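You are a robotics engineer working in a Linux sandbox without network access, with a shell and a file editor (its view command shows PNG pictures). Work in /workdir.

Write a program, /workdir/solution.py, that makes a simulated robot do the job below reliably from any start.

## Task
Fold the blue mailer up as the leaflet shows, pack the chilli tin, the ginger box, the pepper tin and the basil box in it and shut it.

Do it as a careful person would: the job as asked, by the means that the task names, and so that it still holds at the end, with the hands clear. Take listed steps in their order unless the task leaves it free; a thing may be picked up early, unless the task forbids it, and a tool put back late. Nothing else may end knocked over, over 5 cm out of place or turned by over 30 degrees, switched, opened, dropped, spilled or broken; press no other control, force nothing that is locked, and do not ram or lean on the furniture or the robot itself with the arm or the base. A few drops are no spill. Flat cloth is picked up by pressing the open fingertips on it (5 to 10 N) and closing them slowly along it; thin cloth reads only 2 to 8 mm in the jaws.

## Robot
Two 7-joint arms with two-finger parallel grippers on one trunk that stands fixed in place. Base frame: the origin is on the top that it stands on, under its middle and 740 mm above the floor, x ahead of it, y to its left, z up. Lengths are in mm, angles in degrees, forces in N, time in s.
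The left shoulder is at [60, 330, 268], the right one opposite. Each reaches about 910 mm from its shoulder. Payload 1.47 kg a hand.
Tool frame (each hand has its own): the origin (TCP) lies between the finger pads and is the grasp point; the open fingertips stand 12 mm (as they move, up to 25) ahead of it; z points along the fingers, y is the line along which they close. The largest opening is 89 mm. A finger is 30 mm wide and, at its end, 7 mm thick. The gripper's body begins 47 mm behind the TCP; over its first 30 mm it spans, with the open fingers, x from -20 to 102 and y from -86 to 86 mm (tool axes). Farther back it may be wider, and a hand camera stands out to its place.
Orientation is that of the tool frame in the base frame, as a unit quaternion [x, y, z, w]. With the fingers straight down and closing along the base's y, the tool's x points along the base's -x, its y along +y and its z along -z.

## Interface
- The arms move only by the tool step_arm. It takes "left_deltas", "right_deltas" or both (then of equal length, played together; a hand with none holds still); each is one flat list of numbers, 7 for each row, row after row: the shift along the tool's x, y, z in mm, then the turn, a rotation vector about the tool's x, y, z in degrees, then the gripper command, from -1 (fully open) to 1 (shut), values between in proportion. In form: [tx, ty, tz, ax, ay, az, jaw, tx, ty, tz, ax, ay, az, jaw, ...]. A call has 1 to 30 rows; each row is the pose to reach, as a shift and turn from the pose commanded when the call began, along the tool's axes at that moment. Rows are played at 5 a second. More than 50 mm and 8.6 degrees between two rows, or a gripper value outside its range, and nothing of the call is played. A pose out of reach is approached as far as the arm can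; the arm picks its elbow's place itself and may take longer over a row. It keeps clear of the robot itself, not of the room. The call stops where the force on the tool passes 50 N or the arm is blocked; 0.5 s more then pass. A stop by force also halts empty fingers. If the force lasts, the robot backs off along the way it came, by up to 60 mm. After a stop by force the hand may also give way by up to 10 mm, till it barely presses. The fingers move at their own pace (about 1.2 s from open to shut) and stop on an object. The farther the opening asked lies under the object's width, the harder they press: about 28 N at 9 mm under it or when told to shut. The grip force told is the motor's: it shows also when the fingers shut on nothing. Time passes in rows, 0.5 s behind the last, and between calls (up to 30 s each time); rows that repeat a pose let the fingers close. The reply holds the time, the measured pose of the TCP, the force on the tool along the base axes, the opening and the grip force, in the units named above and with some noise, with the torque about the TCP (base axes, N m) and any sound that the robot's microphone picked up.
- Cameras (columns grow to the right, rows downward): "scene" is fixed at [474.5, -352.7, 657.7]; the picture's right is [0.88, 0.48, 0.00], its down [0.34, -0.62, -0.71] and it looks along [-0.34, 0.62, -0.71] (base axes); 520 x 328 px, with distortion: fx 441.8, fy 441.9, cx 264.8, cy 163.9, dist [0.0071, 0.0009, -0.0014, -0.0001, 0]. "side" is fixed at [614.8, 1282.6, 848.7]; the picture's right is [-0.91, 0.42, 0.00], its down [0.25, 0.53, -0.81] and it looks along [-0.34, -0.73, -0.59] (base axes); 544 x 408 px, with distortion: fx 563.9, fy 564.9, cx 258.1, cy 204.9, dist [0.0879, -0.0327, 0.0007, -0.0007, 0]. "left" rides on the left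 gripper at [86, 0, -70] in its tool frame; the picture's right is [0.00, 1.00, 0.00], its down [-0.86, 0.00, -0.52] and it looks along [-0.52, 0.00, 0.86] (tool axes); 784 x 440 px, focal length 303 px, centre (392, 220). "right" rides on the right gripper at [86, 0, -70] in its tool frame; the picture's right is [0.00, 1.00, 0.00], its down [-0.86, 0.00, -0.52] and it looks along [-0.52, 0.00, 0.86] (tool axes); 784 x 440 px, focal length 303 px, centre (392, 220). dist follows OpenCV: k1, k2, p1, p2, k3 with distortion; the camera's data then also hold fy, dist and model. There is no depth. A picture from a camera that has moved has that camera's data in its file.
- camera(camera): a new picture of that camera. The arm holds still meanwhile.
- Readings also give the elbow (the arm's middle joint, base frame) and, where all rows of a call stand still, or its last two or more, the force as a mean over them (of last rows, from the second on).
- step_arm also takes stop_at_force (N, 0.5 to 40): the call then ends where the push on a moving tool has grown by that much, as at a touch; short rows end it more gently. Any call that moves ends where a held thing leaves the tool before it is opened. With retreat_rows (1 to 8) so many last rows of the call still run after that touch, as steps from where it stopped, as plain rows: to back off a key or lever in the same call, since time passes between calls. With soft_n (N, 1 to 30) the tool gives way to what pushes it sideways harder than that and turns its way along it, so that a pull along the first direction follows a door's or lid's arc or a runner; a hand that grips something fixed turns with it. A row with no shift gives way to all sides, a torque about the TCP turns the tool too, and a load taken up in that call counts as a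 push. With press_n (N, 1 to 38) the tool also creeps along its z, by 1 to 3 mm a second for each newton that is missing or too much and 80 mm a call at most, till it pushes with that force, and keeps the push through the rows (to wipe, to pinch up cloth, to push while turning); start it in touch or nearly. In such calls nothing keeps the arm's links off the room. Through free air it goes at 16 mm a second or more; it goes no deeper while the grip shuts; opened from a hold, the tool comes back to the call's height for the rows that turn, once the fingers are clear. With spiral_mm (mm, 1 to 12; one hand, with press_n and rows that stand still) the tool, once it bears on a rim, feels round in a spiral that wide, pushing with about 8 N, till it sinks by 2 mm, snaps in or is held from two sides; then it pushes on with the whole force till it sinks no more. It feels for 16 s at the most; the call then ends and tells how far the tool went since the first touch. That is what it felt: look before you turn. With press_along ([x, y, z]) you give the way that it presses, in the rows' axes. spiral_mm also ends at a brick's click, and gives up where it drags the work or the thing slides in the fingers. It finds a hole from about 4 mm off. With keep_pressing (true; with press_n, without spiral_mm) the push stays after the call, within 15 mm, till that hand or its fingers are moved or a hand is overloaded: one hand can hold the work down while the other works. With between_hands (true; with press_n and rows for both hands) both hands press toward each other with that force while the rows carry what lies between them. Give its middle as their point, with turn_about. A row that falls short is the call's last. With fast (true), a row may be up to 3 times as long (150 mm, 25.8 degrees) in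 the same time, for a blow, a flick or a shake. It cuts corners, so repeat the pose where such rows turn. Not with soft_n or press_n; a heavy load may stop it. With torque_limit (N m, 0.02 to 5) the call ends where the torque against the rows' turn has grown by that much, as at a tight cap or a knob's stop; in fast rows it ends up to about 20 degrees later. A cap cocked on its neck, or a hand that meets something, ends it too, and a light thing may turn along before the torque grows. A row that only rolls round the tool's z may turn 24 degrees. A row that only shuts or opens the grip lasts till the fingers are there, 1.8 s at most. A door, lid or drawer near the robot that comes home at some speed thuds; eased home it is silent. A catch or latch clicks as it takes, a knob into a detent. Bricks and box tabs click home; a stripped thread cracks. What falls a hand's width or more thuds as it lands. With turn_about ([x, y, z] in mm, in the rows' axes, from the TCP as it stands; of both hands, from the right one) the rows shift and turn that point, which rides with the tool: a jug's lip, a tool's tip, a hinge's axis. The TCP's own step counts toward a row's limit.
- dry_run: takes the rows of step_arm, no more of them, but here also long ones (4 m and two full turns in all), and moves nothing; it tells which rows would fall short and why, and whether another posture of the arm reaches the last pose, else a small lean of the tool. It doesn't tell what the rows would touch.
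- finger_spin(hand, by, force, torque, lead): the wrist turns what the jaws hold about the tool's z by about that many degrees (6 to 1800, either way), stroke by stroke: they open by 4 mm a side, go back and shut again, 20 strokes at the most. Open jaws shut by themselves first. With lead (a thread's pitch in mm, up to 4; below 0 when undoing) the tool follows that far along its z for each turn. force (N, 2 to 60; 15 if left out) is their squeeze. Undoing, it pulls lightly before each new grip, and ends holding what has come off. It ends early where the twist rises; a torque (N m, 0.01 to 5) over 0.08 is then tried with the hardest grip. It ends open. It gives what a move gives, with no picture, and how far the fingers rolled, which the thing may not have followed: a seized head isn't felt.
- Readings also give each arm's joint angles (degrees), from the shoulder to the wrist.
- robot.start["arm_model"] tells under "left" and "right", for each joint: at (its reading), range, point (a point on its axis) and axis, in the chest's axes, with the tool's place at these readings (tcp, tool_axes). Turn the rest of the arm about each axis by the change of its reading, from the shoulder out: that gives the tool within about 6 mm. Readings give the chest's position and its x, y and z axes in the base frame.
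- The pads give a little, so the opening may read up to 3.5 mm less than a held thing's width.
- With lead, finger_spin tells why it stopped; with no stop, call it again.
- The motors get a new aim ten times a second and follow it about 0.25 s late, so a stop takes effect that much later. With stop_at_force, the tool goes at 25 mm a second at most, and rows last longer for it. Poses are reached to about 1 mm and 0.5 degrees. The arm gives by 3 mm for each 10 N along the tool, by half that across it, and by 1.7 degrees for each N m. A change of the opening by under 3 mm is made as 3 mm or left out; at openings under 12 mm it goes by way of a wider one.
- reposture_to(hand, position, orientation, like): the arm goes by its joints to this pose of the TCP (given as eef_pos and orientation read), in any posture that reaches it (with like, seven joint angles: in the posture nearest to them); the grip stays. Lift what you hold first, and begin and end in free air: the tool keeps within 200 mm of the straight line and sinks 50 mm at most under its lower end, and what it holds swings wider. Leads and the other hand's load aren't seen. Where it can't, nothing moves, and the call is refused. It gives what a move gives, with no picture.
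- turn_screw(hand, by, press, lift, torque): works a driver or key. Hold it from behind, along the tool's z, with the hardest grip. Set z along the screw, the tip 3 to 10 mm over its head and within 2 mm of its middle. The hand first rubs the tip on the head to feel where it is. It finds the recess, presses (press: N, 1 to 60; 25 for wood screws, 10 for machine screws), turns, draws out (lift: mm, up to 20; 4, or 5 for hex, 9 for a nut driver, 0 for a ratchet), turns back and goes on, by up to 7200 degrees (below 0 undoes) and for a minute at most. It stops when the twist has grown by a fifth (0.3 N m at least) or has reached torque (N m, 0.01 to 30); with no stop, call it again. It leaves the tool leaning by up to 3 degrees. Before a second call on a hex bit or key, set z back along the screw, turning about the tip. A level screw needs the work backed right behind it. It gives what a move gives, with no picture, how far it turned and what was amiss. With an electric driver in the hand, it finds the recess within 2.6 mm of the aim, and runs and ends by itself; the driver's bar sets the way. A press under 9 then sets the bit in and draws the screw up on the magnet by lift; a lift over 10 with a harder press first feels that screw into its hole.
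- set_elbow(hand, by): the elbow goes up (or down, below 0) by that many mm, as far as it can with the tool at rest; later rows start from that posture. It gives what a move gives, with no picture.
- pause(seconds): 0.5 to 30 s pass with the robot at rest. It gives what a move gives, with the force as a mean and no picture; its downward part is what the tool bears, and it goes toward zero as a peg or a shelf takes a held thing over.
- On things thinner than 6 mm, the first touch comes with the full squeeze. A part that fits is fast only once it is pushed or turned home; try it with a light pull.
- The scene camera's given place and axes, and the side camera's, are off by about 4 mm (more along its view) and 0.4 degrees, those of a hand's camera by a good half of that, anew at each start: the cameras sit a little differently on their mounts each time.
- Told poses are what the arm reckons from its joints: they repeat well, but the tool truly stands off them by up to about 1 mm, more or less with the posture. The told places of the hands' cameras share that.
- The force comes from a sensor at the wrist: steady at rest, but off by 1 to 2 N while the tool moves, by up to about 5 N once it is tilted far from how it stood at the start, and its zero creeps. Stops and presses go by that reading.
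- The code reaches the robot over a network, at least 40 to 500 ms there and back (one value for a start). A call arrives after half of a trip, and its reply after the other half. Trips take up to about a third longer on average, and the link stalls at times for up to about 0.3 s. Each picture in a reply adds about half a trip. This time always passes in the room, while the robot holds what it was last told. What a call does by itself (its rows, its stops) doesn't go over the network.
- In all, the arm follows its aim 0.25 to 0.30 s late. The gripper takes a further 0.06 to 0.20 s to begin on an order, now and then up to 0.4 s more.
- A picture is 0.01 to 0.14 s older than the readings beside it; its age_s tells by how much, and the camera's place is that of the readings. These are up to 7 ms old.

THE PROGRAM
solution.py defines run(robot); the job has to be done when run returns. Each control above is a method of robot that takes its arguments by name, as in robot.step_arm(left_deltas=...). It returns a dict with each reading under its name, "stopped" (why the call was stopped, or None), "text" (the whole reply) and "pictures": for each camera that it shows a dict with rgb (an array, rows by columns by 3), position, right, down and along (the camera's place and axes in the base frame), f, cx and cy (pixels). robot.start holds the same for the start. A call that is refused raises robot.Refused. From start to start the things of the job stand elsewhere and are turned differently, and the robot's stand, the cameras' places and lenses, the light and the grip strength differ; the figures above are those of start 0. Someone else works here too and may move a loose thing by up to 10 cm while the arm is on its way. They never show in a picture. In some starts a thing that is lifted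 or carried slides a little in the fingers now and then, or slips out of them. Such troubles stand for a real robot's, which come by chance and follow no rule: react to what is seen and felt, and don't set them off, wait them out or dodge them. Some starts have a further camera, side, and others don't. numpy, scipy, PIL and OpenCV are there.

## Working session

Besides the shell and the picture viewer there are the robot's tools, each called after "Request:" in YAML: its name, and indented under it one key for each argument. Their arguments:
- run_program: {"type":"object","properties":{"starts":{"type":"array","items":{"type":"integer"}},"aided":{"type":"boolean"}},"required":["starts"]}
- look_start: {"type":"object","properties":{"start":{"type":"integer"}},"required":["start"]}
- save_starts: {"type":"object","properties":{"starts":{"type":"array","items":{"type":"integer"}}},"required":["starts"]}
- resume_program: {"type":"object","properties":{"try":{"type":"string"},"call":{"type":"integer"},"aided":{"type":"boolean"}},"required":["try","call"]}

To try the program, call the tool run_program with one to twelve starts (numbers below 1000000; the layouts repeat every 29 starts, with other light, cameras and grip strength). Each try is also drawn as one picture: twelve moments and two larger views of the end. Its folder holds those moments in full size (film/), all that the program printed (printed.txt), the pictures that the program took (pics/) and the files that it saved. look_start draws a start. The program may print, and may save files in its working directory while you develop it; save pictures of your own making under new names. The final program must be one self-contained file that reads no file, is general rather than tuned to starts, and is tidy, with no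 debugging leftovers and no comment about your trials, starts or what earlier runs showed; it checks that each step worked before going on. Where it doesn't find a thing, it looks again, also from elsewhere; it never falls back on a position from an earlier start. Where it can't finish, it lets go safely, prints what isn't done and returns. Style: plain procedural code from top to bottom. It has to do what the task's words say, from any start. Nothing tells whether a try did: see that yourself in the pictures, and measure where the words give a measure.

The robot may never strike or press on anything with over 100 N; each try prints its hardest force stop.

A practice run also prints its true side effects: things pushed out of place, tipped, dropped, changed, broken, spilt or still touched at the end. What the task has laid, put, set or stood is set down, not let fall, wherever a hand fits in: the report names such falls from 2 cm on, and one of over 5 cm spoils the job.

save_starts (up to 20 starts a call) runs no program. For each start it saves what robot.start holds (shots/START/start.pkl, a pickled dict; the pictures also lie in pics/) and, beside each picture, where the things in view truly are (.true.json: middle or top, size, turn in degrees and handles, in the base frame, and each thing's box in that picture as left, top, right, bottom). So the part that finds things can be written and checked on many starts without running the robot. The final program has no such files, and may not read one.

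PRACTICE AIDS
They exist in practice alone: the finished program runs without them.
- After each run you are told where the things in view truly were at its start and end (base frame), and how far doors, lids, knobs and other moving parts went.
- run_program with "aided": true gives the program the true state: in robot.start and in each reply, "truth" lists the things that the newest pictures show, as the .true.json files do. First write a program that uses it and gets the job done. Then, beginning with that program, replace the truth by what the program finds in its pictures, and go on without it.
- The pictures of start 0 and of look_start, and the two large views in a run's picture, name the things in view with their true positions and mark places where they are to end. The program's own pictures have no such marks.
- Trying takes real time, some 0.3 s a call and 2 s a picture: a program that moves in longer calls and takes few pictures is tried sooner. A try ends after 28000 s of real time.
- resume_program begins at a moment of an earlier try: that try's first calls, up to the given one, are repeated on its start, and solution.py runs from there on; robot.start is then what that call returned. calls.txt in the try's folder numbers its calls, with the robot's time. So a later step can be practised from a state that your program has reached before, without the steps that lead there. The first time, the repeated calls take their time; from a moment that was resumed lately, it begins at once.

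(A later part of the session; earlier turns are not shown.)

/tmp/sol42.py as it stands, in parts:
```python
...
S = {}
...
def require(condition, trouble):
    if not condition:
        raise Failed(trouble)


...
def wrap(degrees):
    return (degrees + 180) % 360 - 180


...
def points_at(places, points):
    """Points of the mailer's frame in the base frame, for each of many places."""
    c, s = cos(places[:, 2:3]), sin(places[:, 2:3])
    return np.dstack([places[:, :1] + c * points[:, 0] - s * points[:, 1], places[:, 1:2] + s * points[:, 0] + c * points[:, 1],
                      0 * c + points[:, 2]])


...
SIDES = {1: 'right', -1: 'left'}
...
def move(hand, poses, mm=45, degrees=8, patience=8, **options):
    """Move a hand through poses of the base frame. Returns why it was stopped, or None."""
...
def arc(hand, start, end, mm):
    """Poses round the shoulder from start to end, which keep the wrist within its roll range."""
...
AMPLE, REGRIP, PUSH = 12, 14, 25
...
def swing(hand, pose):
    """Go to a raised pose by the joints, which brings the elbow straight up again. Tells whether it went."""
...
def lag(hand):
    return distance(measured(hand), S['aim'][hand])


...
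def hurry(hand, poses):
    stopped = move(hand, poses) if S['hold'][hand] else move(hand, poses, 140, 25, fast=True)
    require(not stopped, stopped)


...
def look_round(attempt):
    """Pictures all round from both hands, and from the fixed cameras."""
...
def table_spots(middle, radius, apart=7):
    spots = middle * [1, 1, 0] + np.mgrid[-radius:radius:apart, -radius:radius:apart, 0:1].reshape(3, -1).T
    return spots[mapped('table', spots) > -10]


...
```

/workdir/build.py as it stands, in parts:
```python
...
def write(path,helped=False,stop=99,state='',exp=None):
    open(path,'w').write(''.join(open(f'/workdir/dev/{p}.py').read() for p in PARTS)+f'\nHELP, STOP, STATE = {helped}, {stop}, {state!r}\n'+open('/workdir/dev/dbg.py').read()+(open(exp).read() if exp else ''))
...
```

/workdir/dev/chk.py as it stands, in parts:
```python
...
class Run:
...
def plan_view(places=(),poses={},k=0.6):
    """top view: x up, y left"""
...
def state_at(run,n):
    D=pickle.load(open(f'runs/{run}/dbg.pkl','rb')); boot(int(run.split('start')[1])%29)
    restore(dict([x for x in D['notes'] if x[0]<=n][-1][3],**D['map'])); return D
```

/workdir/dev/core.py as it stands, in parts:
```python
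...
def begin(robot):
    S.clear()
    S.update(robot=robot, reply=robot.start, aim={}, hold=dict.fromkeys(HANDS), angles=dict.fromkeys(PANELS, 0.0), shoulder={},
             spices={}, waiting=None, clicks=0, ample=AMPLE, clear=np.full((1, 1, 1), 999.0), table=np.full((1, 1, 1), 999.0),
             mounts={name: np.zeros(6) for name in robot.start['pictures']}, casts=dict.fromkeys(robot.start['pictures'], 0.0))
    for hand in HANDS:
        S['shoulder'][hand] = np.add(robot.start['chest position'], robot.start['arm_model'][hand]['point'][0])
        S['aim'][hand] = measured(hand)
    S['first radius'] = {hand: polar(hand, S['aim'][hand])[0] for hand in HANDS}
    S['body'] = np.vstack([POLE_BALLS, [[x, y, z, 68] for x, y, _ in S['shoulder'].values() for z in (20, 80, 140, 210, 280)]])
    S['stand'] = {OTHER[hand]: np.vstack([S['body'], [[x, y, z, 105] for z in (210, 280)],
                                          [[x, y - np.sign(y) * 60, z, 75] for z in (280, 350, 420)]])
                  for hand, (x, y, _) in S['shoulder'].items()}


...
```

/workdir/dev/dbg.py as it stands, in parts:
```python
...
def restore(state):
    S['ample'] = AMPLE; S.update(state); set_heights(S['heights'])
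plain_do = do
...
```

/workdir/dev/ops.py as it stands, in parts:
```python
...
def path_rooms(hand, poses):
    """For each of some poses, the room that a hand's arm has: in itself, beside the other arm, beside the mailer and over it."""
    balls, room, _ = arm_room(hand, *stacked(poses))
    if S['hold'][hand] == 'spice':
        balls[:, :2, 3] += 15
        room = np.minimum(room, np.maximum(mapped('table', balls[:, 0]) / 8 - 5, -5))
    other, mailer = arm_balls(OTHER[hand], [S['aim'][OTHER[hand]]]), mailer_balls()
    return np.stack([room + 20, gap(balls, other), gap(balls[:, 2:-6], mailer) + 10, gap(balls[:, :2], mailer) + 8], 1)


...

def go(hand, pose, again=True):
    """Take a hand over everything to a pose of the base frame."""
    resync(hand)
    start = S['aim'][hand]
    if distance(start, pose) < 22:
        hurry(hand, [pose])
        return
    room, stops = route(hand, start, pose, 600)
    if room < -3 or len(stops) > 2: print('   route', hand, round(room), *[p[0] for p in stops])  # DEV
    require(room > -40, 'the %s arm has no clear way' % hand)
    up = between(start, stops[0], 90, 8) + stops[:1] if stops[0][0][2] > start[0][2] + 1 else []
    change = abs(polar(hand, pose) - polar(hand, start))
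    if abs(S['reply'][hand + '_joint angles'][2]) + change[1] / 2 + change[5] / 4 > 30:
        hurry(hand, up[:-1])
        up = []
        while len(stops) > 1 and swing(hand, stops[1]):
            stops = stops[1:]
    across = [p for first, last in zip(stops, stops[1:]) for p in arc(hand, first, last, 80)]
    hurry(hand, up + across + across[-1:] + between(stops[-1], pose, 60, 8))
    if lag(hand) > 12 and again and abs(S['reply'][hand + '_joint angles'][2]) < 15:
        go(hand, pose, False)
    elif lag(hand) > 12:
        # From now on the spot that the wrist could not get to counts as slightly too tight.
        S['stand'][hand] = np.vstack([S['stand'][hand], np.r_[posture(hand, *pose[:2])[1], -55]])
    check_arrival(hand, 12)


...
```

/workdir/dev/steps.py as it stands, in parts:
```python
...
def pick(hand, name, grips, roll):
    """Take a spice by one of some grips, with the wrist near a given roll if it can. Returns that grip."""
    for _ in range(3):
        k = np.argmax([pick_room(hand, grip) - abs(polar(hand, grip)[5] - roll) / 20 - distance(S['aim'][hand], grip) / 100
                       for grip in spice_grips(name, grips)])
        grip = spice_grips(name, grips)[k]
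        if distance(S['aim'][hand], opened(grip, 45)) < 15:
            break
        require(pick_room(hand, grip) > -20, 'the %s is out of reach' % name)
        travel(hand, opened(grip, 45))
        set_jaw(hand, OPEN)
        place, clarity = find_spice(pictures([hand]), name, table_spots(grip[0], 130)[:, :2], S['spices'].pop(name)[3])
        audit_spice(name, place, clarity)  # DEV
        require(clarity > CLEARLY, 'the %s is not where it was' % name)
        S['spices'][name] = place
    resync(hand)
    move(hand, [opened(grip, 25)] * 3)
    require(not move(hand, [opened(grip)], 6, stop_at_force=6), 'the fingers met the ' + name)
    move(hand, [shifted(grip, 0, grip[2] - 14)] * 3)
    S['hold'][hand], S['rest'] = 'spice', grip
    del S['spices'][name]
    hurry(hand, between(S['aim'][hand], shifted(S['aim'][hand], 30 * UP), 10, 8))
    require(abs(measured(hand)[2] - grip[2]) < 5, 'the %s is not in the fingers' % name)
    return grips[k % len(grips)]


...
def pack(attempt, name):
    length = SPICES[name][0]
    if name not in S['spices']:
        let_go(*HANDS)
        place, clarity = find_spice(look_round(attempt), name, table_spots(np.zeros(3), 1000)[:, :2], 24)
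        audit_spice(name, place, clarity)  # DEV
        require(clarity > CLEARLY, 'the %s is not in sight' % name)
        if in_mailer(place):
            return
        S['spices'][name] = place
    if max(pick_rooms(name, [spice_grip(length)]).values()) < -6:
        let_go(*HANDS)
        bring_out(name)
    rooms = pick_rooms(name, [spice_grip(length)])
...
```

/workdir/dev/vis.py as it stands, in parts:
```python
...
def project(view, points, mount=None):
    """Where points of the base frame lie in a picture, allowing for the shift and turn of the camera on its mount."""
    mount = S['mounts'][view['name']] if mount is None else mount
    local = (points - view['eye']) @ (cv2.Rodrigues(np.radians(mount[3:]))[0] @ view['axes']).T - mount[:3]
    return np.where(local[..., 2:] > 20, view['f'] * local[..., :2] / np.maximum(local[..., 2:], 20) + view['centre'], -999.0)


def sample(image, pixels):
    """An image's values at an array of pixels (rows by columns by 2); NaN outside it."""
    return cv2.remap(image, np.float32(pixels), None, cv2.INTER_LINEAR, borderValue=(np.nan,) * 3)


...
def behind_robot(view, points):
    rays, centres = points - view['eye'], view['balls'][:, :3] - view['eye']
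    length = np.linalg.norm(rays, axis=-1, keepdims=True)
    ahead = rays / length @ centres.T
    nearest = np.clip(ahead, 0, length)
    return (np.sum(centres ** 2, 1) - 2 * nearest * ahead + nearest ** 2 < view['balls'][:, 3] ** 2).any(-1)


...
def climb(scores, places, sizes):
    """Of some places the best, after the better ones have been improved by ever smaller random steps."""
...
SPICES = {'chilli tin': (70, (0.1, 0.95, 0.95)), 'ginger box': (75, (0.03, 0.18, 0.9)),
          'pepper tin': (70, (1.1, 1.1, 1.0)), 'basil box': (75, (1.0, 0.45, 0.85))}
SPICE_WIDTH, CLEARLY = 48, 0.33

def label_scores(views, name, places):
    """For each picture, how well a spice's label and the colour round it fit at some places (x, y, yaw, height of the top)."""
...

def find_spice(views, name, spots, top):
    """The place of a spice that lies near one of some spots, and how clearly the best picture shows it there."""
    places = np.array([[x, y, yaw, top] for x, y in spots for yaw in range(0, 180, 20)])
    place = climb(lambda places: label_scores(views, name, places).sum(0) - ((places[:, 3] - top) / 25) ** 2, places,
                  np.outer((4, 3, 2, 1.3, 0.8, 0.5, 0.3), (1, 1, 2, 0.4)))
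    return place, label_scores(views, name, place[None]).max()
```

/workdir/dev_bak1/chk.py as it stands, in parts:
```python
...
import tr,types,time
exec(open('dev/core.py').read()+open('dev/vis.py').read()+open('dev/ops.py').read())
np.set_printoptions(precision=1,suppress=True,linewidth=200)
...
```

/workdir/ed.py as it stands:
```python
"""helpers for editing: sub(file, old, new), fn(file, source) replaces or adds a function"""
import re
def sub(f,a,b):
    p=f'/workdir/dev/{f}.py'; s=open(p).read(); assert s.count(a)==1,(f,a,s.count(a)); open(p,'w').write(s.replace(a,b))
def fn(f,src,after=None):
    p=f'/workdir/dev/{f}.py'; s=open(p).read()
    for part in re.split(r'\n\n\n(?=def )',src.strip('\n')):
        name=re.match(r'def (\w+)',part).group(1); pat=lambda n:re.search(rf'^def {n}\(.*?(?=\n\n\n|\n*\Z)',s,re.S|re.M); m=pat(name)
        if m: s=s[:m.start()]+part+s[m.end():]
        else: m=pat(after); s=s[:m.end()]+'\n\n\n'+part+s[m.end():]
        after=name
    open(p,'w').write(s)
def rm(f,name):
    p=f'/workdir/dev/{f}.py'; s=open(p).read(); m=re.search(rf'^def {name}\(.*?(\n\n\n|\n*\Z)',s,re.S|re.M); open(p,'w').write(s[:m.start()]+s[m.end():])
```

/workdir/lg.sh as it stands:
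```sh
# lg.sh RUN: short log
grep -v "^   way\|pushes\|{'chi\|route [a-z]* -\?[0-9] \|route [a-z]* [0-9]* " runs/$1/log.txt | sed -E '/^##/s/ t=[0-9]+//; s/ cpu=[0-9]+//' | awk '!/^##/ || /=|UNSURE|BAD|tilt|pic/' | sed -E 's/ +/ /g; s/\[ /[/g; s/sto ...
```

View /tmp/m.png

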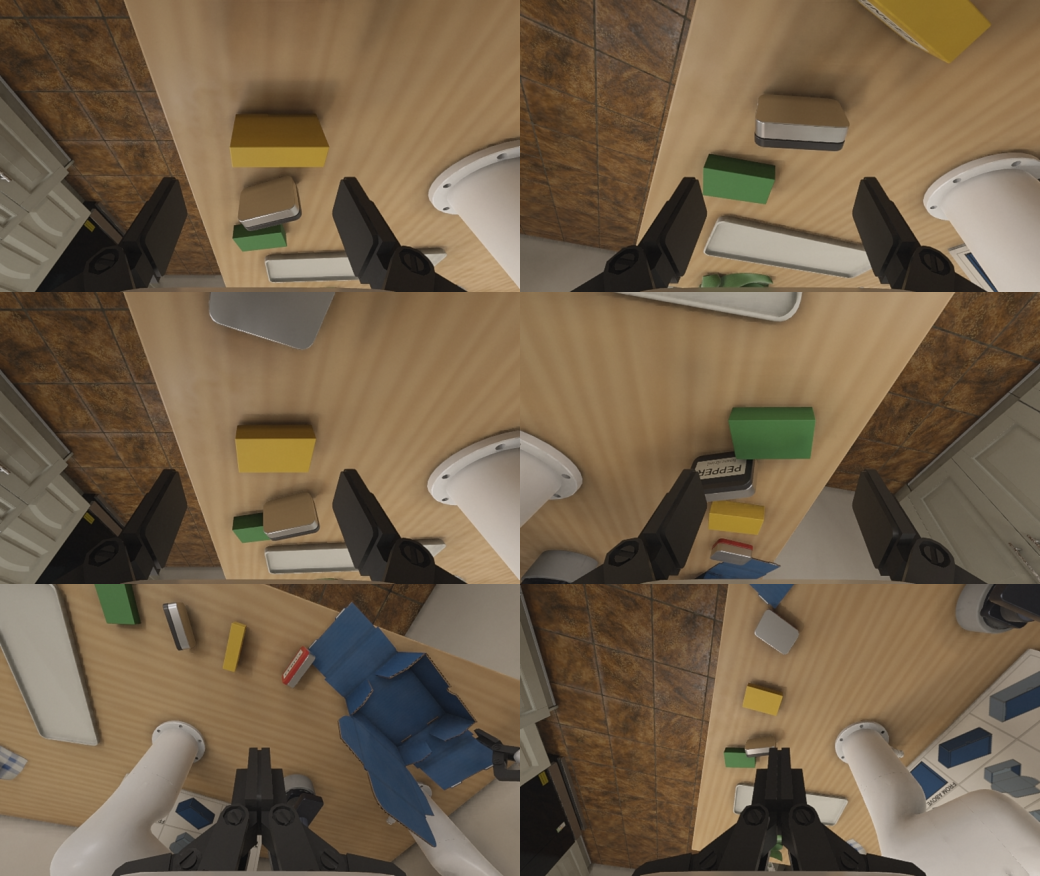

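```bash
cd /workdir && export OMP_NUM_THREADS=1 OPENBLAS_NUM_THREADS=1; python - <<'E'
from ed import *
s=open('dev/vis.py').read()
s=s[:s.index('def find_spice')]+'''def face_scores(views, name, places, width):
    """The same for a spice that has tumbled, and shows a plain face of some width. A tin's body is bare metal."""
    length, lid = SPICES[name][0], -np.float32(SPICES[name][1])
    colours = [lid] if 'box' in name else [0 * lid] if width == SPICE_WIDTH else [lid, 0 * lid]
    edges = [((u * length, s * width / 2, 0), (0, s, 0)) for s in SIDES for u in (-0.3, 0, 0.3)]
    edges += [((s * length / 2, v * width, 0), (s, 0, 0)) for s in SIDES for v in (-0.25, 0.25)]
    points = points_at(places, np.array([np.add(point, np.multiply(out, by)) for point, out in edges for by in (-0.38 * width, -3, -1.5, 1.5, 3)]))
    points[..., 2], scores = places[:, 3:] + SPICE_WIDTH - width, []
    for view in views:
        light = np.log(sample(view['rgb'], project(view, points))).reshape(-1, len(edges), 5, 3)
        light -= np.multiply([0, 0.4, 1], S['casts'][view['name']] - 0.1)
        tint = np.min([np.ptp(light - colour, axis=-1) / (0.2 + 0.25 * np.ptp(colour)) for colour in colours], 0)
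        step = np.linalg.norm(light[:, :, 1:3].mean(2) - light[:, :, 3:].mean(2), axis=-1)
        match = np.tanh(3 * step) * (2 - tint[..., :2].max(-1)).clip(0, 1)
        scores.append(np.nan_to_num((match.mean(1) + np.sort(match, 1)[:, :2].mean(1)) / 2 - 0.25).clip(0) * ~behind_robot(view, points[:, 0]))
    return np.array(scores)


def find_spice(views, name, spots, top):
    """The place of a spice that lies near one of some spots, and how clearly the pictures show it there."""
    def best(scores):
        place = climb(lambda places: scores(places).sum(0) - ((places[:, 3] - top) / 25) ** 2,
                      np.array([[x, y, yaw, top] for x, y in spots for yaw in range(0, 180, 20)]),
                      np.outer((4, 3, 2, 1.3, 0.8, 0.5, 0.3), (1, 1, 2, 0.4)))
        return place, np.sort(scores(place[None])[:, 0])

    place, scores = best(lambda places: label_scores(views, name, places))
    if scores[-1] > CLEARLY or name not in S['lifted']:
        return place, scores[-1]
    faces = [best(lambda places: face_scores(views, name, places, width)) for width in (SPICE_WIDTH, SPICE_HEIGHT)]
    return max([(place, scores[-1])] + [(face, shown[-2:].mean()) for face, shown in faces], key=lambda found: found[1])
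'''
open('dev/vis.py','w').write(s)
sub('vis','SPICE_WIDTH, CLEARLY = 48, 0.33','SPICE_WIDTH, SPICE_HEIGHT, CLEARLY = 48, 22, 0.33')
sub('core',"spices={}, waiting=None","spices={}, lifted=set(), waiting=None")
sub('steps',"    del S['spices'][name]\n","    S['lifted'].add(name)\n    del S['spices'][name]\n")
sub('dbg',"S['ample'] = AMPLE; S.update(state)","S['ample'] = AMPLE; S['lifted'] = set(); S.update(state)")
E
cat > tf.py <<'E'
exec(open('dev/chk.py').read())
def err(p,t): return np.r_[p[:2]-t['centre'][:2],wrap(2*(p[2]-t['yaw']))/2,p[3]]
if sys.argv[1]=='a':
    R=Run('075_start16'); state_at('069_start16',308); S['lifted']=set(SPICES)
    for tag in ('side','down'):
        a=R.D[tag]; T=R.D[tag+' truth']; V=[R.view(k) for k in range(a,a+10)]
        for k,n in enumerate(SPICES):
            t=T[n]; c=np.array(t['centre']); p,q=find_spice([V[k]],n,table_spots(c,130)[:,:2],24); t0=time.time()
            P,Q=find_spice(V[4:],n,table_spots(c,350)[:,:2],24)
            print(n[:6],t['tilt'],'near',err(p,t),round(q,2),'far',err(P,t),round(Q,2),round(time.time()-t0),flush=True)
else:
    R=Run('071_start7'); state_at('071_start7',484); S['lifted']=set(SPICES); t=dict(centre=[444,381],yaw=69)
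    for last in (181,195):
        V=[R.view(k) for k in range(last-9,last+1)]; t0=time.time()
        sp=table_spots(np.zeros(3),1000)
        P,Q=find_spice(V,'pepper tin',sp[:,:2],24); print(err(P,t),round(Q,2),round(time.time()-t0),flush=True)
        P,Q=find_spice(V,'pepper tin',sp[np.linalg.norm(sp-[444,381,0],axis=1)>90,:2],24); print('absent',P,round(Q,2),flush=True)
E
python tf.py a > /tmp/a.txt 2>&1 & python tf.py b; wait; cat /tmp/a.txt
```

```text
[ 0.9  0.9 -0.6 22.1] 0.74 96
absent [301.3 554.1  86.4  25.4] 0.36
[ 0.9  0.9 -0.1 22.6] 0.74 77
absent [302.3 564.7  93.9  24.7] 0.28
chilli 90 near [ 1.3 -0.  -5.5 21.5] 0.35 far [ 1.1  1.6 -0.5 21.3] 0.61 14
ginger 90 near [-0.  -0.7 -0.6 22.8] 0.63 far [-1.8  8.1  1.9 23.6] 0.36 2
pepper 88 near [ 1.8 -0.   2.5 21.8] 0.4 far [ 0.3  0.5  2.4 19.9] 0.51 13
basil  180 near [-0.9  2.4  0.  22.4] 0.66 far [-0.6  2.1  2.  21.3] 0.57 11
chilli 180 near [ 1.2 -2.3 -0.2 22.6] 0.67 far [ 0.9  0.8  0.  22. ] 0.61 13
ginger 180 near [-0.  -0.9 -0.3 23. ] 0.57 far [ 0.1  0.9 -0.1 21.5] 0.61 11
pepper 88 near [111.5  93.3  65.9  23.9] 0.16 far [  32.8 -241.4  -41.2   21.4] 0.61 14
basil  180 near [-0.6  3.3  0.5 23.9] 0.66 far [-0.7  1.6  2.5 21.9] 0.48 11
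```

```bash
cd /workdir && export OMP_NUM_THREADS=1 OPENBLAS_NUM_THREADS=1; python - <<'E'
from ed import *
sub('vis',"/ 2 - 0.25).clip(0)","/ 2 - 0.2).clip(0)")
sub('ops',"def go(hand",'''def convey(hand, poses):
    """Carry a spice gently through some raised poses, so that it isn't flung if it slips. The elbow is set right on the spot."""
    for k in range(0, len(poses), 2):
        stopped = move(hand, poses[k:k + 2], 30)
        require(not stopped, stopped)
        if abs(S['reply'][hand + '_joint angles'][2]) > 12 or lag(hand) > 8:
            swing(hand, S['aim'][hand])


def go(hand''')
sub('ops',"""    if abs(S['reply'][hand + '_joint angles'][2]) + change[1] / 2 + change[5] / 4 > 30:
""","""    if S['hold'][hand] == 'spice':
        hurry(hand, up[:-1])
        convey(hand, [p for first, last in zip(stops, stops[1:]) for p in arc(hand, first, last, 80)])
        up, stops = [], stops[-1:]
    elif abs(S['reply'][hand + '_joint angles'][2]) + change[1] / 2 + change[5] / 4 > 30:
""")
sub('steps',"""        place, clarity = find_spice(look_round(attempt), name, table_spots(np.zeros(3), 1000)[:, :2], 24)
""","""        spots = table_spots(np.zeros(3), 1000)[:, :2]
        for other in S['spices'].values():
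            spots = spots[np.linalg.norm(spots - other[:2], axis=1) > 50 - 12 * attempt]
        place, clarity = find_spice(look_round(attempt), name, spots, 24)
""")
E
sh lg.sh 071_start11 900 | awk '/^== 268/{exit} 1' | grep -v "^##\|: STOP" | cut -c1-150 | tail -32; grep -n "def back_crease" -A24 dev/strokes.py; python - <<'E'
exec(open('dev/chk.py').read())
D=state_at('071_start11',40); a=plan_view([S['place']],k=.5)
D=state_at('071_start11',225); b=plan_view([S['place']],k=.5)
cv2.imwrite('/tmp/m.png',np.hstack([a[:,120:],b[:,120:]]))
E
```

```text
== 0 survey 
== 33 t=44 raise_front 
 plan 1 right (([-45, 44, 28.]), 180) [3]
== 225 t=386 crease_back 
 plan 2 left (([-71.8, 105.8, 31. ]), 165) [7]
crease back: the back wall has stayed flat
42:def back_crease(grips):
43-    strokes = [[shifted(grip, [0, 123 * (1 - cos(a)), 123 * sin(a)], 0.0) for a in steps(0, 75, 6.25)] for grip in grips]
44-    holds = leaning_holds([(s * u, 108, 90 - s * way) for s in SIDES for u, way in ((30, 0), (70, 45), (80, 75))])
45-    return [strokes], floor_holds((-70, 0, 70), (103,), (0, 90, 180)) + holds[::2], list(PANELS)
46-
47-
48-def back_fold(last=147):
49-    strokes = [raising((u, 61.5), (0, 1), 239, camera, steps(22, last, 6), 30) for u in (-50, 0, 50) for camera in (90, 270)]
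50-    return [strokes], floor_holds((214,), (0,), (0,)) + floor_holds((-214,), (0,), (180,)), ['flap', 'left wing', 'right wing']
51-
52-
53-def ear_strokes(s, end, last=156):
54-    """end is -1 for the front ear and 1 for the back one, where the hand leans out from under the lid."""
55-    strokes = []
56-    for camera in [90 - 90 * s] + ([270 + 45 * s, 270] if end < 0 else []):
57-        stroke, axes = [], turn(UP, camera)
58-        for angle in steps(0, last, 8):
59-            along, out = np.array([s * cos(angle), -end * sin(angle), 0]), np.array([s * sin(angle), end * cos(angle), 0])
60-            lean = (s * np.interp(angle, [65, 115], [30, 0]), -np.interp(angle, [20, 90, 146], [0, 10, 18])) if end > 0 else (0, 0)
61-            corner = axes @ ([15, 12, 0] * np.tanh((4 * out + along * (angle < 20)) @ axes))
62-            stroke.append(fingers([s * 100, end * 62.5 + 1, 22] + 41 * along + 1.5 * out + corner, camera, 0.0, lean))
63-        lead = [[s * 35, 32, 0], [0, 25, 0]] if end > 0 else [[0, -14, 0]]
64-        strokes.append([shifted(stroke[0], by) for by in lead] + stroke)
65-    return strokes
66-
```

```bash
cd /workdir && ls && wc -l dev/*.py && ls runs | tail -20
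```

```text
__pycache__
b.sh
bad.py
build.py
c4.py
c5.py
dd.sh
dev
dev_bak1
dev_bak2
dev_bak3
dev_bak4
dev_bak5
dev_bak6
dev_bak7
dev_bak8
dq.sh
ed.py
ev.py
final.py
fs.py
hs.py
l.sh
lg.sh
lint.py
m.py
maps
mv.sh
pics
pk.py
pv.py
remap.py
runs
shots
solution.py
start0
sv.py
t2.py
tab.py
tf.py
tr.py
tr.sh
xr.sh
xt.sh
     6 dev/c1.py
     8 dev/c2.py
    11 dev/c3.py
    95 dev/chk.py
   313 dev/core.py
    81 dev/dbg.py
    74 dev/dbg_old.py
    32 dev/dry.py
    19 dev/e1.py
    26 dev/e2.py
    15 dev/e3.py
    32 dev/e4.py
    52 dev/e5.py
    43 dev/e6.py
    60 dev/e7.py
    48 dev/e8.py
    30 dev/e9.py
    12 dev/end.py
    11 dev/g.py
    60 dev/h.py
    15 dev/k0.py
    10 dev/k1.py
     8 dev/k2.py
   121 dev/lib0.py
    40 dev/m1.py
    21 dev/m10.py
    16 dev/m11.py
    10 dev/m2.py
    44 dev/m3.py
     9 dev/m4.py
    48 dev/m5.py
    20 dev/m6.py
     4 dev/m7.py
     4 dev/m8.py
     6 dev/m9.py
    15 dev/mapview.py
    28 dev/mock.py
   456 dev/ops.py
   227 dev/ops_old.py
   321 dev/ops_v2.py
   174 dev/plan.py
    88 dev/room.py
   502 dev/steps.py
   211 dev/strokes.py
    12 dev/top.py
   256 dev/vis.py
    24 dev/viz.py
    20 dev/x1.py
    26 dev/x2.py
     5 dev/x3.py
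    17 dev/x4.py
  3786 total
070_start2
070_start22
070_start23
070_start25
070_start28
070_start7
071_start11
071_start15
071_start17
071_start19
071_start2
071_start22
071_start23
071_start25
071_start28
071_start7
072_start16
073_start16
074_start16
075_start16
```

```bash
cd /workdir && cat dev/steps.py
```

```text
# ---------------------------------------------------------------- the steps of the job
# Each takes the number of its attempt, and raises Failed unless it has seen or felt that it worked.

def lookouts(hand, attempt):
    """Poses high over the table from which a hand's camera looks all round, the nearest first.

    The hand draws back only a little from where it first stood, since the room behind its elbow is not known yet.
    """
    way, bearing = np.sign(polar(hand, S['aim'][hand])[5] + 0.01), (28 - 20 * (attempt % 2)) * (-1 if hand == 'left' else 1)
    radius = np.clip(S['first radius'][hand] - 120, 270, 400)
    return [from_polar(hand, [radius, bearing, 335 - S['shoulder'][hand][2], 0, 0, way * roll], 0.0) for roll in (135, 45, -45, -135)]


def look_round(attempt):
    """Pictures all round from both hands, and from the fixed cameras."""
    views = []
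    for hand in HANDS:
        set_jaw(hand, 0.0)
        rise(hand, 335)
    for hand in sorted(HANDS, key=lambda hand: -gap(arm_balls(hand, arc(hand, S['aim'][hand], lookouts(hand, attempt)[0], 60)),
                                                    arm_balls(OTHER[hand], [S['aim'][OTHER[hand]]]))):
        if not swing(hand, lookouts(hand, attempt)[0]):
            hurry(hand, arc(hand, S['aim'][hand], lookouts(hand, attempt)[0], 60))
    for hand in HANDS:
        for k, pose in enumerate(lookouts(hand, attempt)):
            if k and not swing(hand, pose):
                hurry(hand, arc(hand, S['aim'][hand], pose, 60))
            dwell(0.5)
            views += pictures([hand])
    return views + pictures(['scene', 'side'])


def survey(attempt):
    """Find the blank, the table and the spices, and how the cameras sit on their mounts."""
    views = pictures(S['mounts']) + look_round(attempt)
    S['place'] = fit(views, search(views, (300, 0, 0), (400, 600, 180)), S['angles'], {})[0]
    shown, matched = agreement(views, S['place'], S['angles'])
    require(matched > max(200, shown / 3), 'the blank is not in sight')
    set_casts(views)
    S['place'] = fit(views, S['place'], S['angles'], {}, (8, 6, 4, 3, 3), list(S['mounts']))[0]
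    map_room([view for view in views if view['name'] in HANDS])
    spots = table_spots(np.zeros(3), 1000)
    for name in SPICES:
        place, clarity = find_spice(views, name, spots[mapped('clear', spots) < 5, :2], 26)
        if clarity > CLEARLY:
            S['spices'][name] = place
            set_heights(np.where(np.linalg.norm(CELLS[..., :2] - place[:2], axis=-1) < 85, S['heights'].clip(0, 30), S['heights']))
    keep_survey(views)  # DEV


def raise_front(attempt):
    """Fold the front wall so far over that it springs back to nearly upright."""
    task = front_lift()
    hand, hold, (k,) = prepare(task, back_crease(front_grips()) if S['angles']['back'] < 12 else back_fold())
    stroke = task[0][0][k]
    let_go(*HANDS)
    press_down(OTHER[hand], hold, 23)
    if S['angles']['front'] < 12:
        lift_edge(hand, stroke[0], np.array([0, -1, 0]), (16, 14, 18)[attempt % 3], 38)
        see({'front': 18})
        require(S['angles']['front'] > 7, 'the front wall has stayed flat')
    first = int(max(S['angles']['front'] - 30, 0) // 6)
    reach(hand, shifted(stroke[first], [0, -8, 0]))
    follow(hand, stroke[first + 1:], 10, 8)
    dwell(2)
    follow(hand, stroke[:7:-2] + [shifted(stroke[7], [0, -8, 35])], 25, 8)
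    let_go(*HANDS)
    see({'front': 79})
    require(S['angles']['front'] > 62, 'the front wall has not stayed up')


def crease_back(attempt):
    """Break in the back wall's crease by tilting the floor up against it."""
    hand, hold, (k,) = prepare(back_crease(front_grips()), front_lift(), back_fold())
    pinch_front(hand, front_grips()[k])
    stroke = back_crease([aimed(hand)])[0][0][0]
    press_down(OTHER[hand], hold, 20)
    follow(hand, stroke, 15)
    dwell(2)
    follow(hand, stroke[:-7:-1], 20)
    let_go(OTHER[hand])
    S['angles']['back'] = 32
    if not watch(OTHER[hand], arm_balls(hand, [placed(S['place'], pose) for pose in stroke])):
        rise(OTHER[hand], 125)
    follow(hand, stroke[-7::-1], 20)
    S['front at rest'] -= 16
    see({'back': 32})
    require(S['angles']['back'] > 20, 'the back wall has stayed flat')


def raise_back(attempt):
    hand, hold, (k,) = prepare(back_fold())
    stroke = back_fold(147 + 3 * min(attempt, 2))[0][0][k]
    let_go(*HANDS)
    press_down(OTHER[hand], hold, 22)
    reach(hand, shifted(stroke[0], [0, 25, 0]))
    follow(hand, stroke, 25)
    dwell(4)
    follow(hand, stroke[::-2][:8], 49)
    see({'back': 76})
    let_go(*HANDS)
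    require(S['angles']['back'] > 65, 'the back wall has not stayed up')


def fold_ears(attempt, s, next_task):
    hand, hold, choice = prepare(ear_fold(s), next_task)
    go_ahead(hand, ear_strokes(s, 1)[0][0], hold)
    pinch_front(OTHER[hand], hold)
    for k, end, name in zip(choice, (1, -1), (SIDES[s] + ' back ear', SIDES[s] + ' front ear')):
        if S['angles'][name] < 72:
            fold_over(hand, ear_strokes(s, end, 156 + 3 * min(attempt, 2))[k], 3)
            rise(hand, 125)
            see({name: 84})
            require(S['angles'][name] >= 72, 'the %s has not stayed in' % name)


def raise_strip(attempt, s, next_task):
    """Break in the three creases of a side wall."""
    hand, hold, (k,) = prepare(strip_lift(s), next_task)
    stroke = strip_strokes(s)[k]
    go_ahead(hand, shifted(stroke[0], [s * 20, 0, 0]), hold)
    pinch_front(OTHER[hand], hold)
    outer, top, inner = (SIDES[s] + part for part in (' outer', ' top', ' inner'))
    if on_panel(S['angles'], inner, s * 234, 0)[2] < 14:
        lift_edge(hand, stroke[0], np.array([s, 0, 0]), (10, 12, 9)[attempt % 3], 46)
    reach(hand, shifted(stroke[0], [s * 8, 0, 0]))
    follow(hand, stroke[1:], 15, 8)
    dwell(2)
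    follow(hand, [shifted(stroke[-4], 25 * UP), shifted(stroke[-8], [s * 25, 0, 10])], 35)
    rise(hand, 170)
    see({outer: 42, top: 30, inner: 11})
    require(on_panel(S['angles'], inner, s * 234, 0)[2] > 92, 'the %s wall has not stayed up' % SIDES[s])


def square_front(hand, s):
    """While a hand keeps a rolled wall flat, the other one holds the front wall upright: leaning in, that would prop up the rim."""
    room, _, grip, _ = best_way(S['place'], ([[[aimed(hand)]]],) + second_wall(s)[1:], [hand])
    let_go(OTHER[hand])
    if room > -8:
        S['hold'][hand] = 'wall'
        pinch_front(OTHER[hand], grip)
        S['hold'][hand] = None


def seat_tabs(hand, s, jaw):
    """With the fingers lightly shut on a rolled wall, the palm presses on its rim till the tabs click."""
    follow(hand, [straddling(s, 99.5 - jaw / 2, 99.5 + jaw / 2, z) for z in (21, 21, 21, 14)], 3)
    for newtons, opening in ((24, jaw), (33, jaw), (37, jaw), (37, jaw), (35, 13)):
        if S['clicks'] < 2:
            lean_on(hand, -newtons * UP, opening)
    follow(hand, [straddling(s, 93, 106, 21)], 5)


def roll_in(hand, s):
    """Roll a side wall in over the ears, squeeze it flat and press its tabs into their slots."""
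    outer, top, inner = (SIDES[s] + part for part in (' outer', ' top', ' inner'))
    (stroke,) = roll_strokes(s)
    if S['angles'][top] + S['angles'][inner] > 68:
        stroke[:7] = catch_stroke(s, S['angles'][outer])
    reach(hand, stroke[0])
    follow(hand, stroke[:4], 20)
    follow(hand, stroke[4:7], 6)
    if S['hold'][OTHER[hand]] == 'press':
        bear_down(OTHER[hand], 5)
    S['angles'].update({outer: 55, top: 55, inner: 55})
    follow(hand, stroke[7:] + stroke[-1:] * 2, 6)
    for jaw in (6, 4, 7):
        # The tabs scrape over the floor; where they stick, rocking the grip outward eases them on.
        for rock in (0, 10, 10, 12, 12, 12):
            if S['clicks'] < 2 and measured(hand)[2] > 11.5:
                middle = max(105.5 - measured(hand)[2] / 2, 98)
                follow(hand, [straddling(s, middle, middle, 21, angle) for angle in (rock, rock, 0, 0)])
        if S['clicks'] < 2 and 7 < measured(hand)[2] < 13:
            S['angles'].update({outer: 90, top: 70, inner: 110})
            if jaw == 7:
                let_go(OTHER[hand])
            elif S['hold'][OTHER[hand]] != 'front':
                square_front(hand, s)
            seat_tabs(hand, s, jaw)
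    follow(hand, [straddling(s, 80, 120, z) for z in (21, 21, 100)], 25)
    rise(hand, 170)


def check_wall(s):
    require(S['clicks'], 'the tabs of the %s wall have not clicked home' % SIDES[s])
    S['angles'].update({SIDES[s] + part: 90 for part in (' outer', ' top', ' inner', ' back ear', ' front ear')}, front=89, back=89)
    S['front at rest'] = 89
    see({'front': 89, 'back': 89, SIDES[s] + ' outer': 90})
    require(min(S['angles'][name] for name in ('front', 'back', SIDES[s] + ' outer')) > 80, 'the %s wall does not hold' % SIDES[s])
    S['clicks'] = 0


def brace(hand, s, grip, hold):
    """Set the front and back walls upright, for the other hand to keep them so by their ears on the far side."""
    pinch_front(hand, grip)
    stroke = min(brace_strokes(-s, S['angles']['back']), key=lambda stroke: distance(stroke[-1], hold))
    reach(OTHER[hand], stroke[0])
    see()
    follow(OTHER[hand], stroke, 3, 3)
    for newtons in (10, 16):
        bear_down(OTHER[hand], newtons)
    see({'back': 90})
    require(S['angles']['back'] > 84, 'the back wall has not come upright')
    let_go(hand)
    see({'front': 88})
    require(S['angles']['front'] > 80, 'the front wall has not stayed upright')


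def roll_first_wall(attempt, s):
    if not S['clicks']:
        task = first_wall(s)
        hand, hold, (k, _) = prepare(task)
        if S['angles'][SIDES[s] + ' outer'] < 80:
            brace(hand, s, task[0][0][k][0], hold)
        let_go(hand)
        roll_in(hand, s)
    check_wall(s)


def roll_second_wall(attempt, s):
    if not S['clicks']:
        hand, hold, _ = prepare(second_wall(s))
        go_ahead(hand, roll_strokes(s)[0][0], hold)
        pinch_front(OTHER[hand], hold)
        roll_in(hand, s)
    check_wall(s)


def table_spots(middle, radius, apart=7):
    spots = middle * [1, 1, 0] + np.mgrid[-radius:radius:apart, -radius:radius:apart, 0:1].reshape(3, -1).T
    return spots[mapped('table', spots) > -10]


def spice_grips(name, grips):
    """Some grips, as they lie on a spice where it was last seen, either way round."""
    place = S['spices'][name]
    bottom = 4 * (mapped('clear', place[:3] * [1, 1, 0]) < 0)
    return [shifted(placed(place[:3] + half * UP, grip), bottom * UP) for half in (0, 180) for grip in grips]


def opened(grip, lift=0):
    return shifted(grip, lift * UP, min(grip[2] + 20, OPEN))


def pick_room(hand, grip):
    balls, room, _ = arm_room(hand, *stacked([opened(grip, 60), opened(grip)]))
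    return min(room[0], gap(balls[1, :-5], S['stand'][hand]), gap(balls.reshape(-1, 4), mailer_balls()) + 20, 20)


def pick_rooms(name, grips):
    return {hand: max(pick_room(hand, grip) for grip in spice_grips(name, grips)) for hand in HANDS}


def pick(hand, name, grips, roll):
    """Take a spice by one of some grips, with the wrist near a given roll if it can. Returns that grip."""
    for _ in range(3):
        k = np.argmax([pick_room(hand, grip) - abs(polar(hand, grip)[5] - roll) / 20 - distance(S['aim'][hand], grip) / 100
                       for grip in spice_grips(name, grips)])
        grip = spice_grips(name, grips)[k]
        if distance(S['aim'][hand], opened(grip, 45)) < 15:
            break
        require(pick_room(hand, grip) > -20, 'the %s is out of reach' % name)
        travel(hand, opened(grip, 45))
        set_jaw(hand, OPEN)
        place, clarity = find_spice(pictures([hand]), name, table_spots(grip[0], 130)[:, :2], S['spices'].pop(name)[3])
        audit_spice(name, place, clarity)  # DEV
        require(clarity > CLEARLY, 'the %s is not where it was' % name)
        S['spices'][name] = place
    resync(hand)
    move(hand, [opened(grip, 25)] * 3)
    require(not move(hand, [opened(grip)], 6, stop_at_force=6), 'the fingers met the ' + name)
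    move(hand, [shifted(grip, 0, grip[2] - 14)] * 3)
    S['hold'][hand], S['rest'] = 'spice', grip
    S['lifted'].add(name)
    del S['spices'][name]
    hurry(hand, between(S['aim'][hand], shifted(S['aim'][hand], 30 * UP), 10, 8))
    require(abs(measured(hand)[2] - grip[2]) < 5, 'the %s is not in the fingers' % name)
    return grips[k % len(grips)]


def set_down(hand):
    """Put a held spice down at its resting place or, failing that, on what lies below. It is never let go in the air."""
    if measured(hand)[2] > S['aim'][hand][2] + 6:
        try:
            travel(hand, shifted(S['rest'], 35 * UP, S['aim'][hand][2]))
        except (Failed, S['robot'].Refused) as trouble:
            print('set down: %s' % trouble)
        resync(hand)
        move(hand, [at_height(S['aim'][hand], S['rest'][0][2] - 4)], 5, stop_at_force=5)
        require(measured(hand)[0][2] < S['rest'][0][2] + 28, 'the spice cannot be set down')
        S['hold'][hand] = None
        set_jaw(hand, opened(measured(hand))[2])
    S['hold'][hand] = None


def bring_out(name):
    """Move a spice that cannot be taken by its ends where it lies to a free spot where it can."""
    rooms, start = pick_rooms(name, side_grips()), S['spices'][name]
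    hand = max(HANDS, key=rooms.get)
    grip = pick(hand, name, side_grips(), 0)
    spots = table_spots(start[:3], 360, 20)
    spots = spots[spots[:, 0] > 0]
    free = np.min([mapped('clear', spots) - 50, mapped('table', spots) - 40, gap(np.c_[spots, 0 * spots[:, 0]][:, None], mailer_balls()) - 90], 0)
    ks = np.repeat(np.argsort(-free)[:200], 18)
    places = spots[ks] + np.outer(np.arange(len(ks)) % 18 * 20, UP)
    ends = [opened(placed(half * UP, spice_grip(SPICES[name][0])), 30) for half in (0, 180)]
    _, room, roll = arm_room(hand, *poses_at(places, [opened(grip, 30)] + ends))
    room = np.min([free[ks], room[:, 0], room[:, 1:].max(1)], 0).clip(None, 20)
    way = np.linalg.norm(places[:, :2] - start[:2], axis=1) + abs(roll[:, 0] - S['reply'][hand + '_joint angles'][6])
    place = places[np.argmax(room - way / 30)]
    print('   bring out', *map(round, rooms.values()), start, place, room.max())  # DEV
    S['rest'] = placed(place, grip)
    set_down(hand)
    S['spices'][name] = np.r_[place, 22]
    rise(hand, 90)


def slide_in_fingers(hand, name):
    """How far a held spice has slid toward the mailer's back."""
    length = SPICES[name][0]
    require(abs(measured(hand)[2] - length) < 5, 'the %s has left the fingers' % name)
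    tcp, axes, _ = spice_grip(length)
    top = measured(hand)[0] + measured(hand)[1] @ axes.T @ (23 * UP - tcp)
    place, clarity = find_spice(pictures([hand]), name, table_spots(top, 21)[:, :2], top[2])
    print('   in fingers', (place[[0, 1, 3]] - top) @ turn(UP, S['place'][2]), round(clarity, 2))  # DEV
    slide = (place[[0, 1, 3]] - top) @ turn(UP, S['place'][2])[:, 1]
    return slide if clarity > CLEARLY and 3.5 < abs(slide) < 20 else 0.0


def in_mailer(place):
    return (abs(to_mailer(S['place'], place[:3])[:2]) < (85, 50)).all()


def pack(attempt, name):
    length = SPICES[name][0]
    if name not in S['spices']:
        let_go(*HANDS)
        spots = table_spots(np.zeros(3), 1000)[:, :2]
        for other in S['spices'].values():
            spots = spots[np.linalg.norm(spots - other[:2], axis=1) > 50 - 12 * attempt]
        place, clarity = find_spice(look_round(attempt), name, spots, 24)
        audit_spice(name, place, clarity)  # DEV
        require(clarity > CLEARLY, 'the %s is not in sight' % name)
        if in_mailer(place):
            return
        S['spices'][name] = place
    if max(pick_rooms(name, [spice_grip(length)]).values()) < -6:
        let_go(*HANDS)
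        bring_out(name)
    rooms = pick_rooms(name, [spice_grip(length)])
    print('   pick rooms', *map(round, rooms.values()))  # DEV
    hand = prepare(packing(), wing_fold(1), wing_fold(-1), closing(), workers=[hand for hand in HANDS if rooms[hand] > max(rooms.values()) - 5])[0]
    let_go(*HANDS)
    grip = shifted(slot(*SLOTS[name], length), 0, length - 14)
    pick(hand, name, [spice_grip(length)], polar(hand, placed(S['place'], grip))[5])
    reach(hand, shifted(grip, [0, -20 - grip[0][1], 80]))
    grip = shifted(grip, [0, -slide_in_fingers(hand, name), 0])
    for shift in (0, -6, 6, -12, 12):
        follow(hand, [shifted(aimed(hand), 4 * UP), at_height(shifted(grip, [0, shift, 0]), aimed(hand)[0][2] + 4)], 20)
        follow(hand, [shifted(grip, [0, shift, -1])], 5, stop_at_force=5)
        if aimed(hand)[0][2] < grip[0][2] + 15:
            break
    require(aimed(hand)[0][2] < grip[0][2] + 32, 'the %s does not go into the mailer' % name)
    S['hold'][hand] = None
    follow(hand, [shifted(aimed(hand), 0, length + 4)] * 2)
    follow(hand, [shifted(aimed(hand), 16 * UP)])
    if SLOTS[name][0] > 0:
        stroke = nudge(SLOTS[name][1])
        follow(hand, [shifted(stroke[-1], 16 * UP)])
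        set_jaw(hand, 0.0)
        follow(hand, [shifted(stroke[0], 16 * UP)] * 2 + stroke, 25)
    rise(hand, 150)
    place, clarity = find_spice(pictures([hand]), name, table_spots(to_world(S['place'], np.zeros(3)), 100)[:, :2], 25)
    audit_spice(name, place, clarity)  # DEV
    require(clarity > CLEARLY / 2 and in_mailer(place), 'the %s does not lie in the mailer' % name)


def fold_wing(attempt, s):
    name = SIDES[s] + ' wing'
    hand, hold, (k,) = prepare(wing_fold(s), *[wing_fold(-s)] * int(S['angles'][SIDES[-s] + ' wing'] < 45), closing())
    stroke = wing_strokes(s, 152 + 3 * min(attempt, 2))[k]
    let_go(hand)
    go_ahead(hand, stroke[0], hold)
    pinch_flap(OTHER[hand], hold)
    fold_over(hand, stroke, 3)
    see({name: 81})
    require(S['angles'][name] > 72, 'the %s has not stayed in' % name)


def hold_rim():
    """Pin the mailer down by a side wall for the work on its lid. Returns the other hand and the numbers of its strokes."""
    if 'press' not in S['hold'].values():
        hand, hold, choice = prepare(closing())
        let_go(*HANDS)
        press_down(OTHER[hand], hold, 20)
        see()
        S['closing'] = hand, choice
    return S['closing']


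def tip_flap(attempt):
    hand, (k, _, _) = hold_rim()
    pinch_flap(hand, closing()[0][0][k][0])
    grip = aimed(hand)
    follow(hand, [tipped(grip, angle) for angle in steps(0, 50, 6)], 20, 6.5)
    dwell(1.5)
    follow(hand, [tipped(grip, angle) for angle in steps(50, 26, 7)], 20, 8)
    let_go(hand)
    follow(hand, [shifted(grip, 65 * UP, 42)], 45, 8)
    see({'flap': 24})
    require(S['angles']['flap'] > 14, 'the flap has stayed straight')


def fold_flap(attempt):
    hand, (_, k, _) = hold_rim()
    stroke = flap_strokes(S['angles'], 126 + 4 * min(attempt, 2))[k]
    reach(hand, shifted(stroke[0], 20 * UP))
    follow(hand, stroke)
    dwell(1.5)
    follow(hand, stroke[:4:-1] + [shifted(stroke[4], 30 * UP)], 12)
    see({'lid': 0, 'flap': 69})
    require(S['angles']['flap'] > 55, 'the flap has not stayed down')


def shut_lid(attempt):
    if S['angles']['flap'] < 55:
        fold_flap(attempt)
    hand, (_, _, k) = hold_rim()
    stroke = shut_strokes(S['angles'])[k]
    camera = heading(stroke[0][1][:, 0])
    if S['angles']['lid'] < 72:
        reach(hand, shifted(stroke[0], 20 * UP))
        follow(hand, stroke)
        rise(hand, 150)
        S['angles'].update({'left wing': 89, 'right wing': 89})
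        see({'lid': 84, 'flap': 95})
        require(S['angles']['lid'] >= 72, 'the flap has not gone in')
    reach(hand, fingers([0, -42, 110], camera))
    follow(hand, [fingers([0, -42, 58], camera)], 5, stop_at_force=9)
    dwell(3)
    rise(hand, 150)
    let_go(*HANDS)
    for hand in HANDS:
        watch(hand, mailer_balls())
    S['angles']['flap'] = 90
    see({'lid': 90})
    require(S['angles']['back'] + S['angles']['lid'] > 176, 'the lid has not stayed shut')


def recover():
    """After a mishap: let go, the holding hand last, and take the hands clear to where they see the mailer."""
    S['waiting'] = None
    for hand in sorted(HANDS, key=lambda hand: bool(S['hold'][hand])) * 2:
        if S['hold'][hand] == 'spice':
            set_down(hand)
        elif S['hold'][hand]:
            let_go(hand)
        elif 1.2 < measured(hand)[2] < 50:
            set_jaw(hand, 60.0)
        rise(hand, 170)
        if 'place' in S:
            watch(hand, mailer_balls())


def do(step, *details):
    """Do a step, in a few attempts if need be."""
    S['ample'] = AMPLE
    for attempt in range(5):
        try:
            if attempt:
                recover()
            note(step.__name__, attempt, details)  # DEV
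            if attempt and step is not survey:
                see({name: angle for name, angle in S['angles'].items() if name != 'floor'})
            return step(attempt, *details)
        except (Failed, S['robot'].Refused) as trouble:
            print('%s: %s' % (step.__name__.replace('_', ' '), trouble))
    raise Failed(step.__name__.replace('_', ' '))


def main():
    do(survey)
    do(raise_front)
    do(crease_back)
    do(raise_front)
    do(raise_back)
    s = S.setdefault('first side', max(SIDES, key=lambda s: best_way(S['place'], ear_fold(s), HANDS)[0]))
    do(fold_ears, s, strip_lift(s))
    do(raise_strip, s, ear_fold(-s))
    do(fold_ears, -s, first_wall(s))
    do(roll_first_wall, s)
    do(raise_strip, -s, second_wall(-s))
    do(roll_second_wall, -s)
    for name in SPICES:
        do(pack, name)
    for s in SIDES:
        do(fold_wing, s)
    do(tip_flap)
    do(fold_flap)
    do(shut_lid)
```

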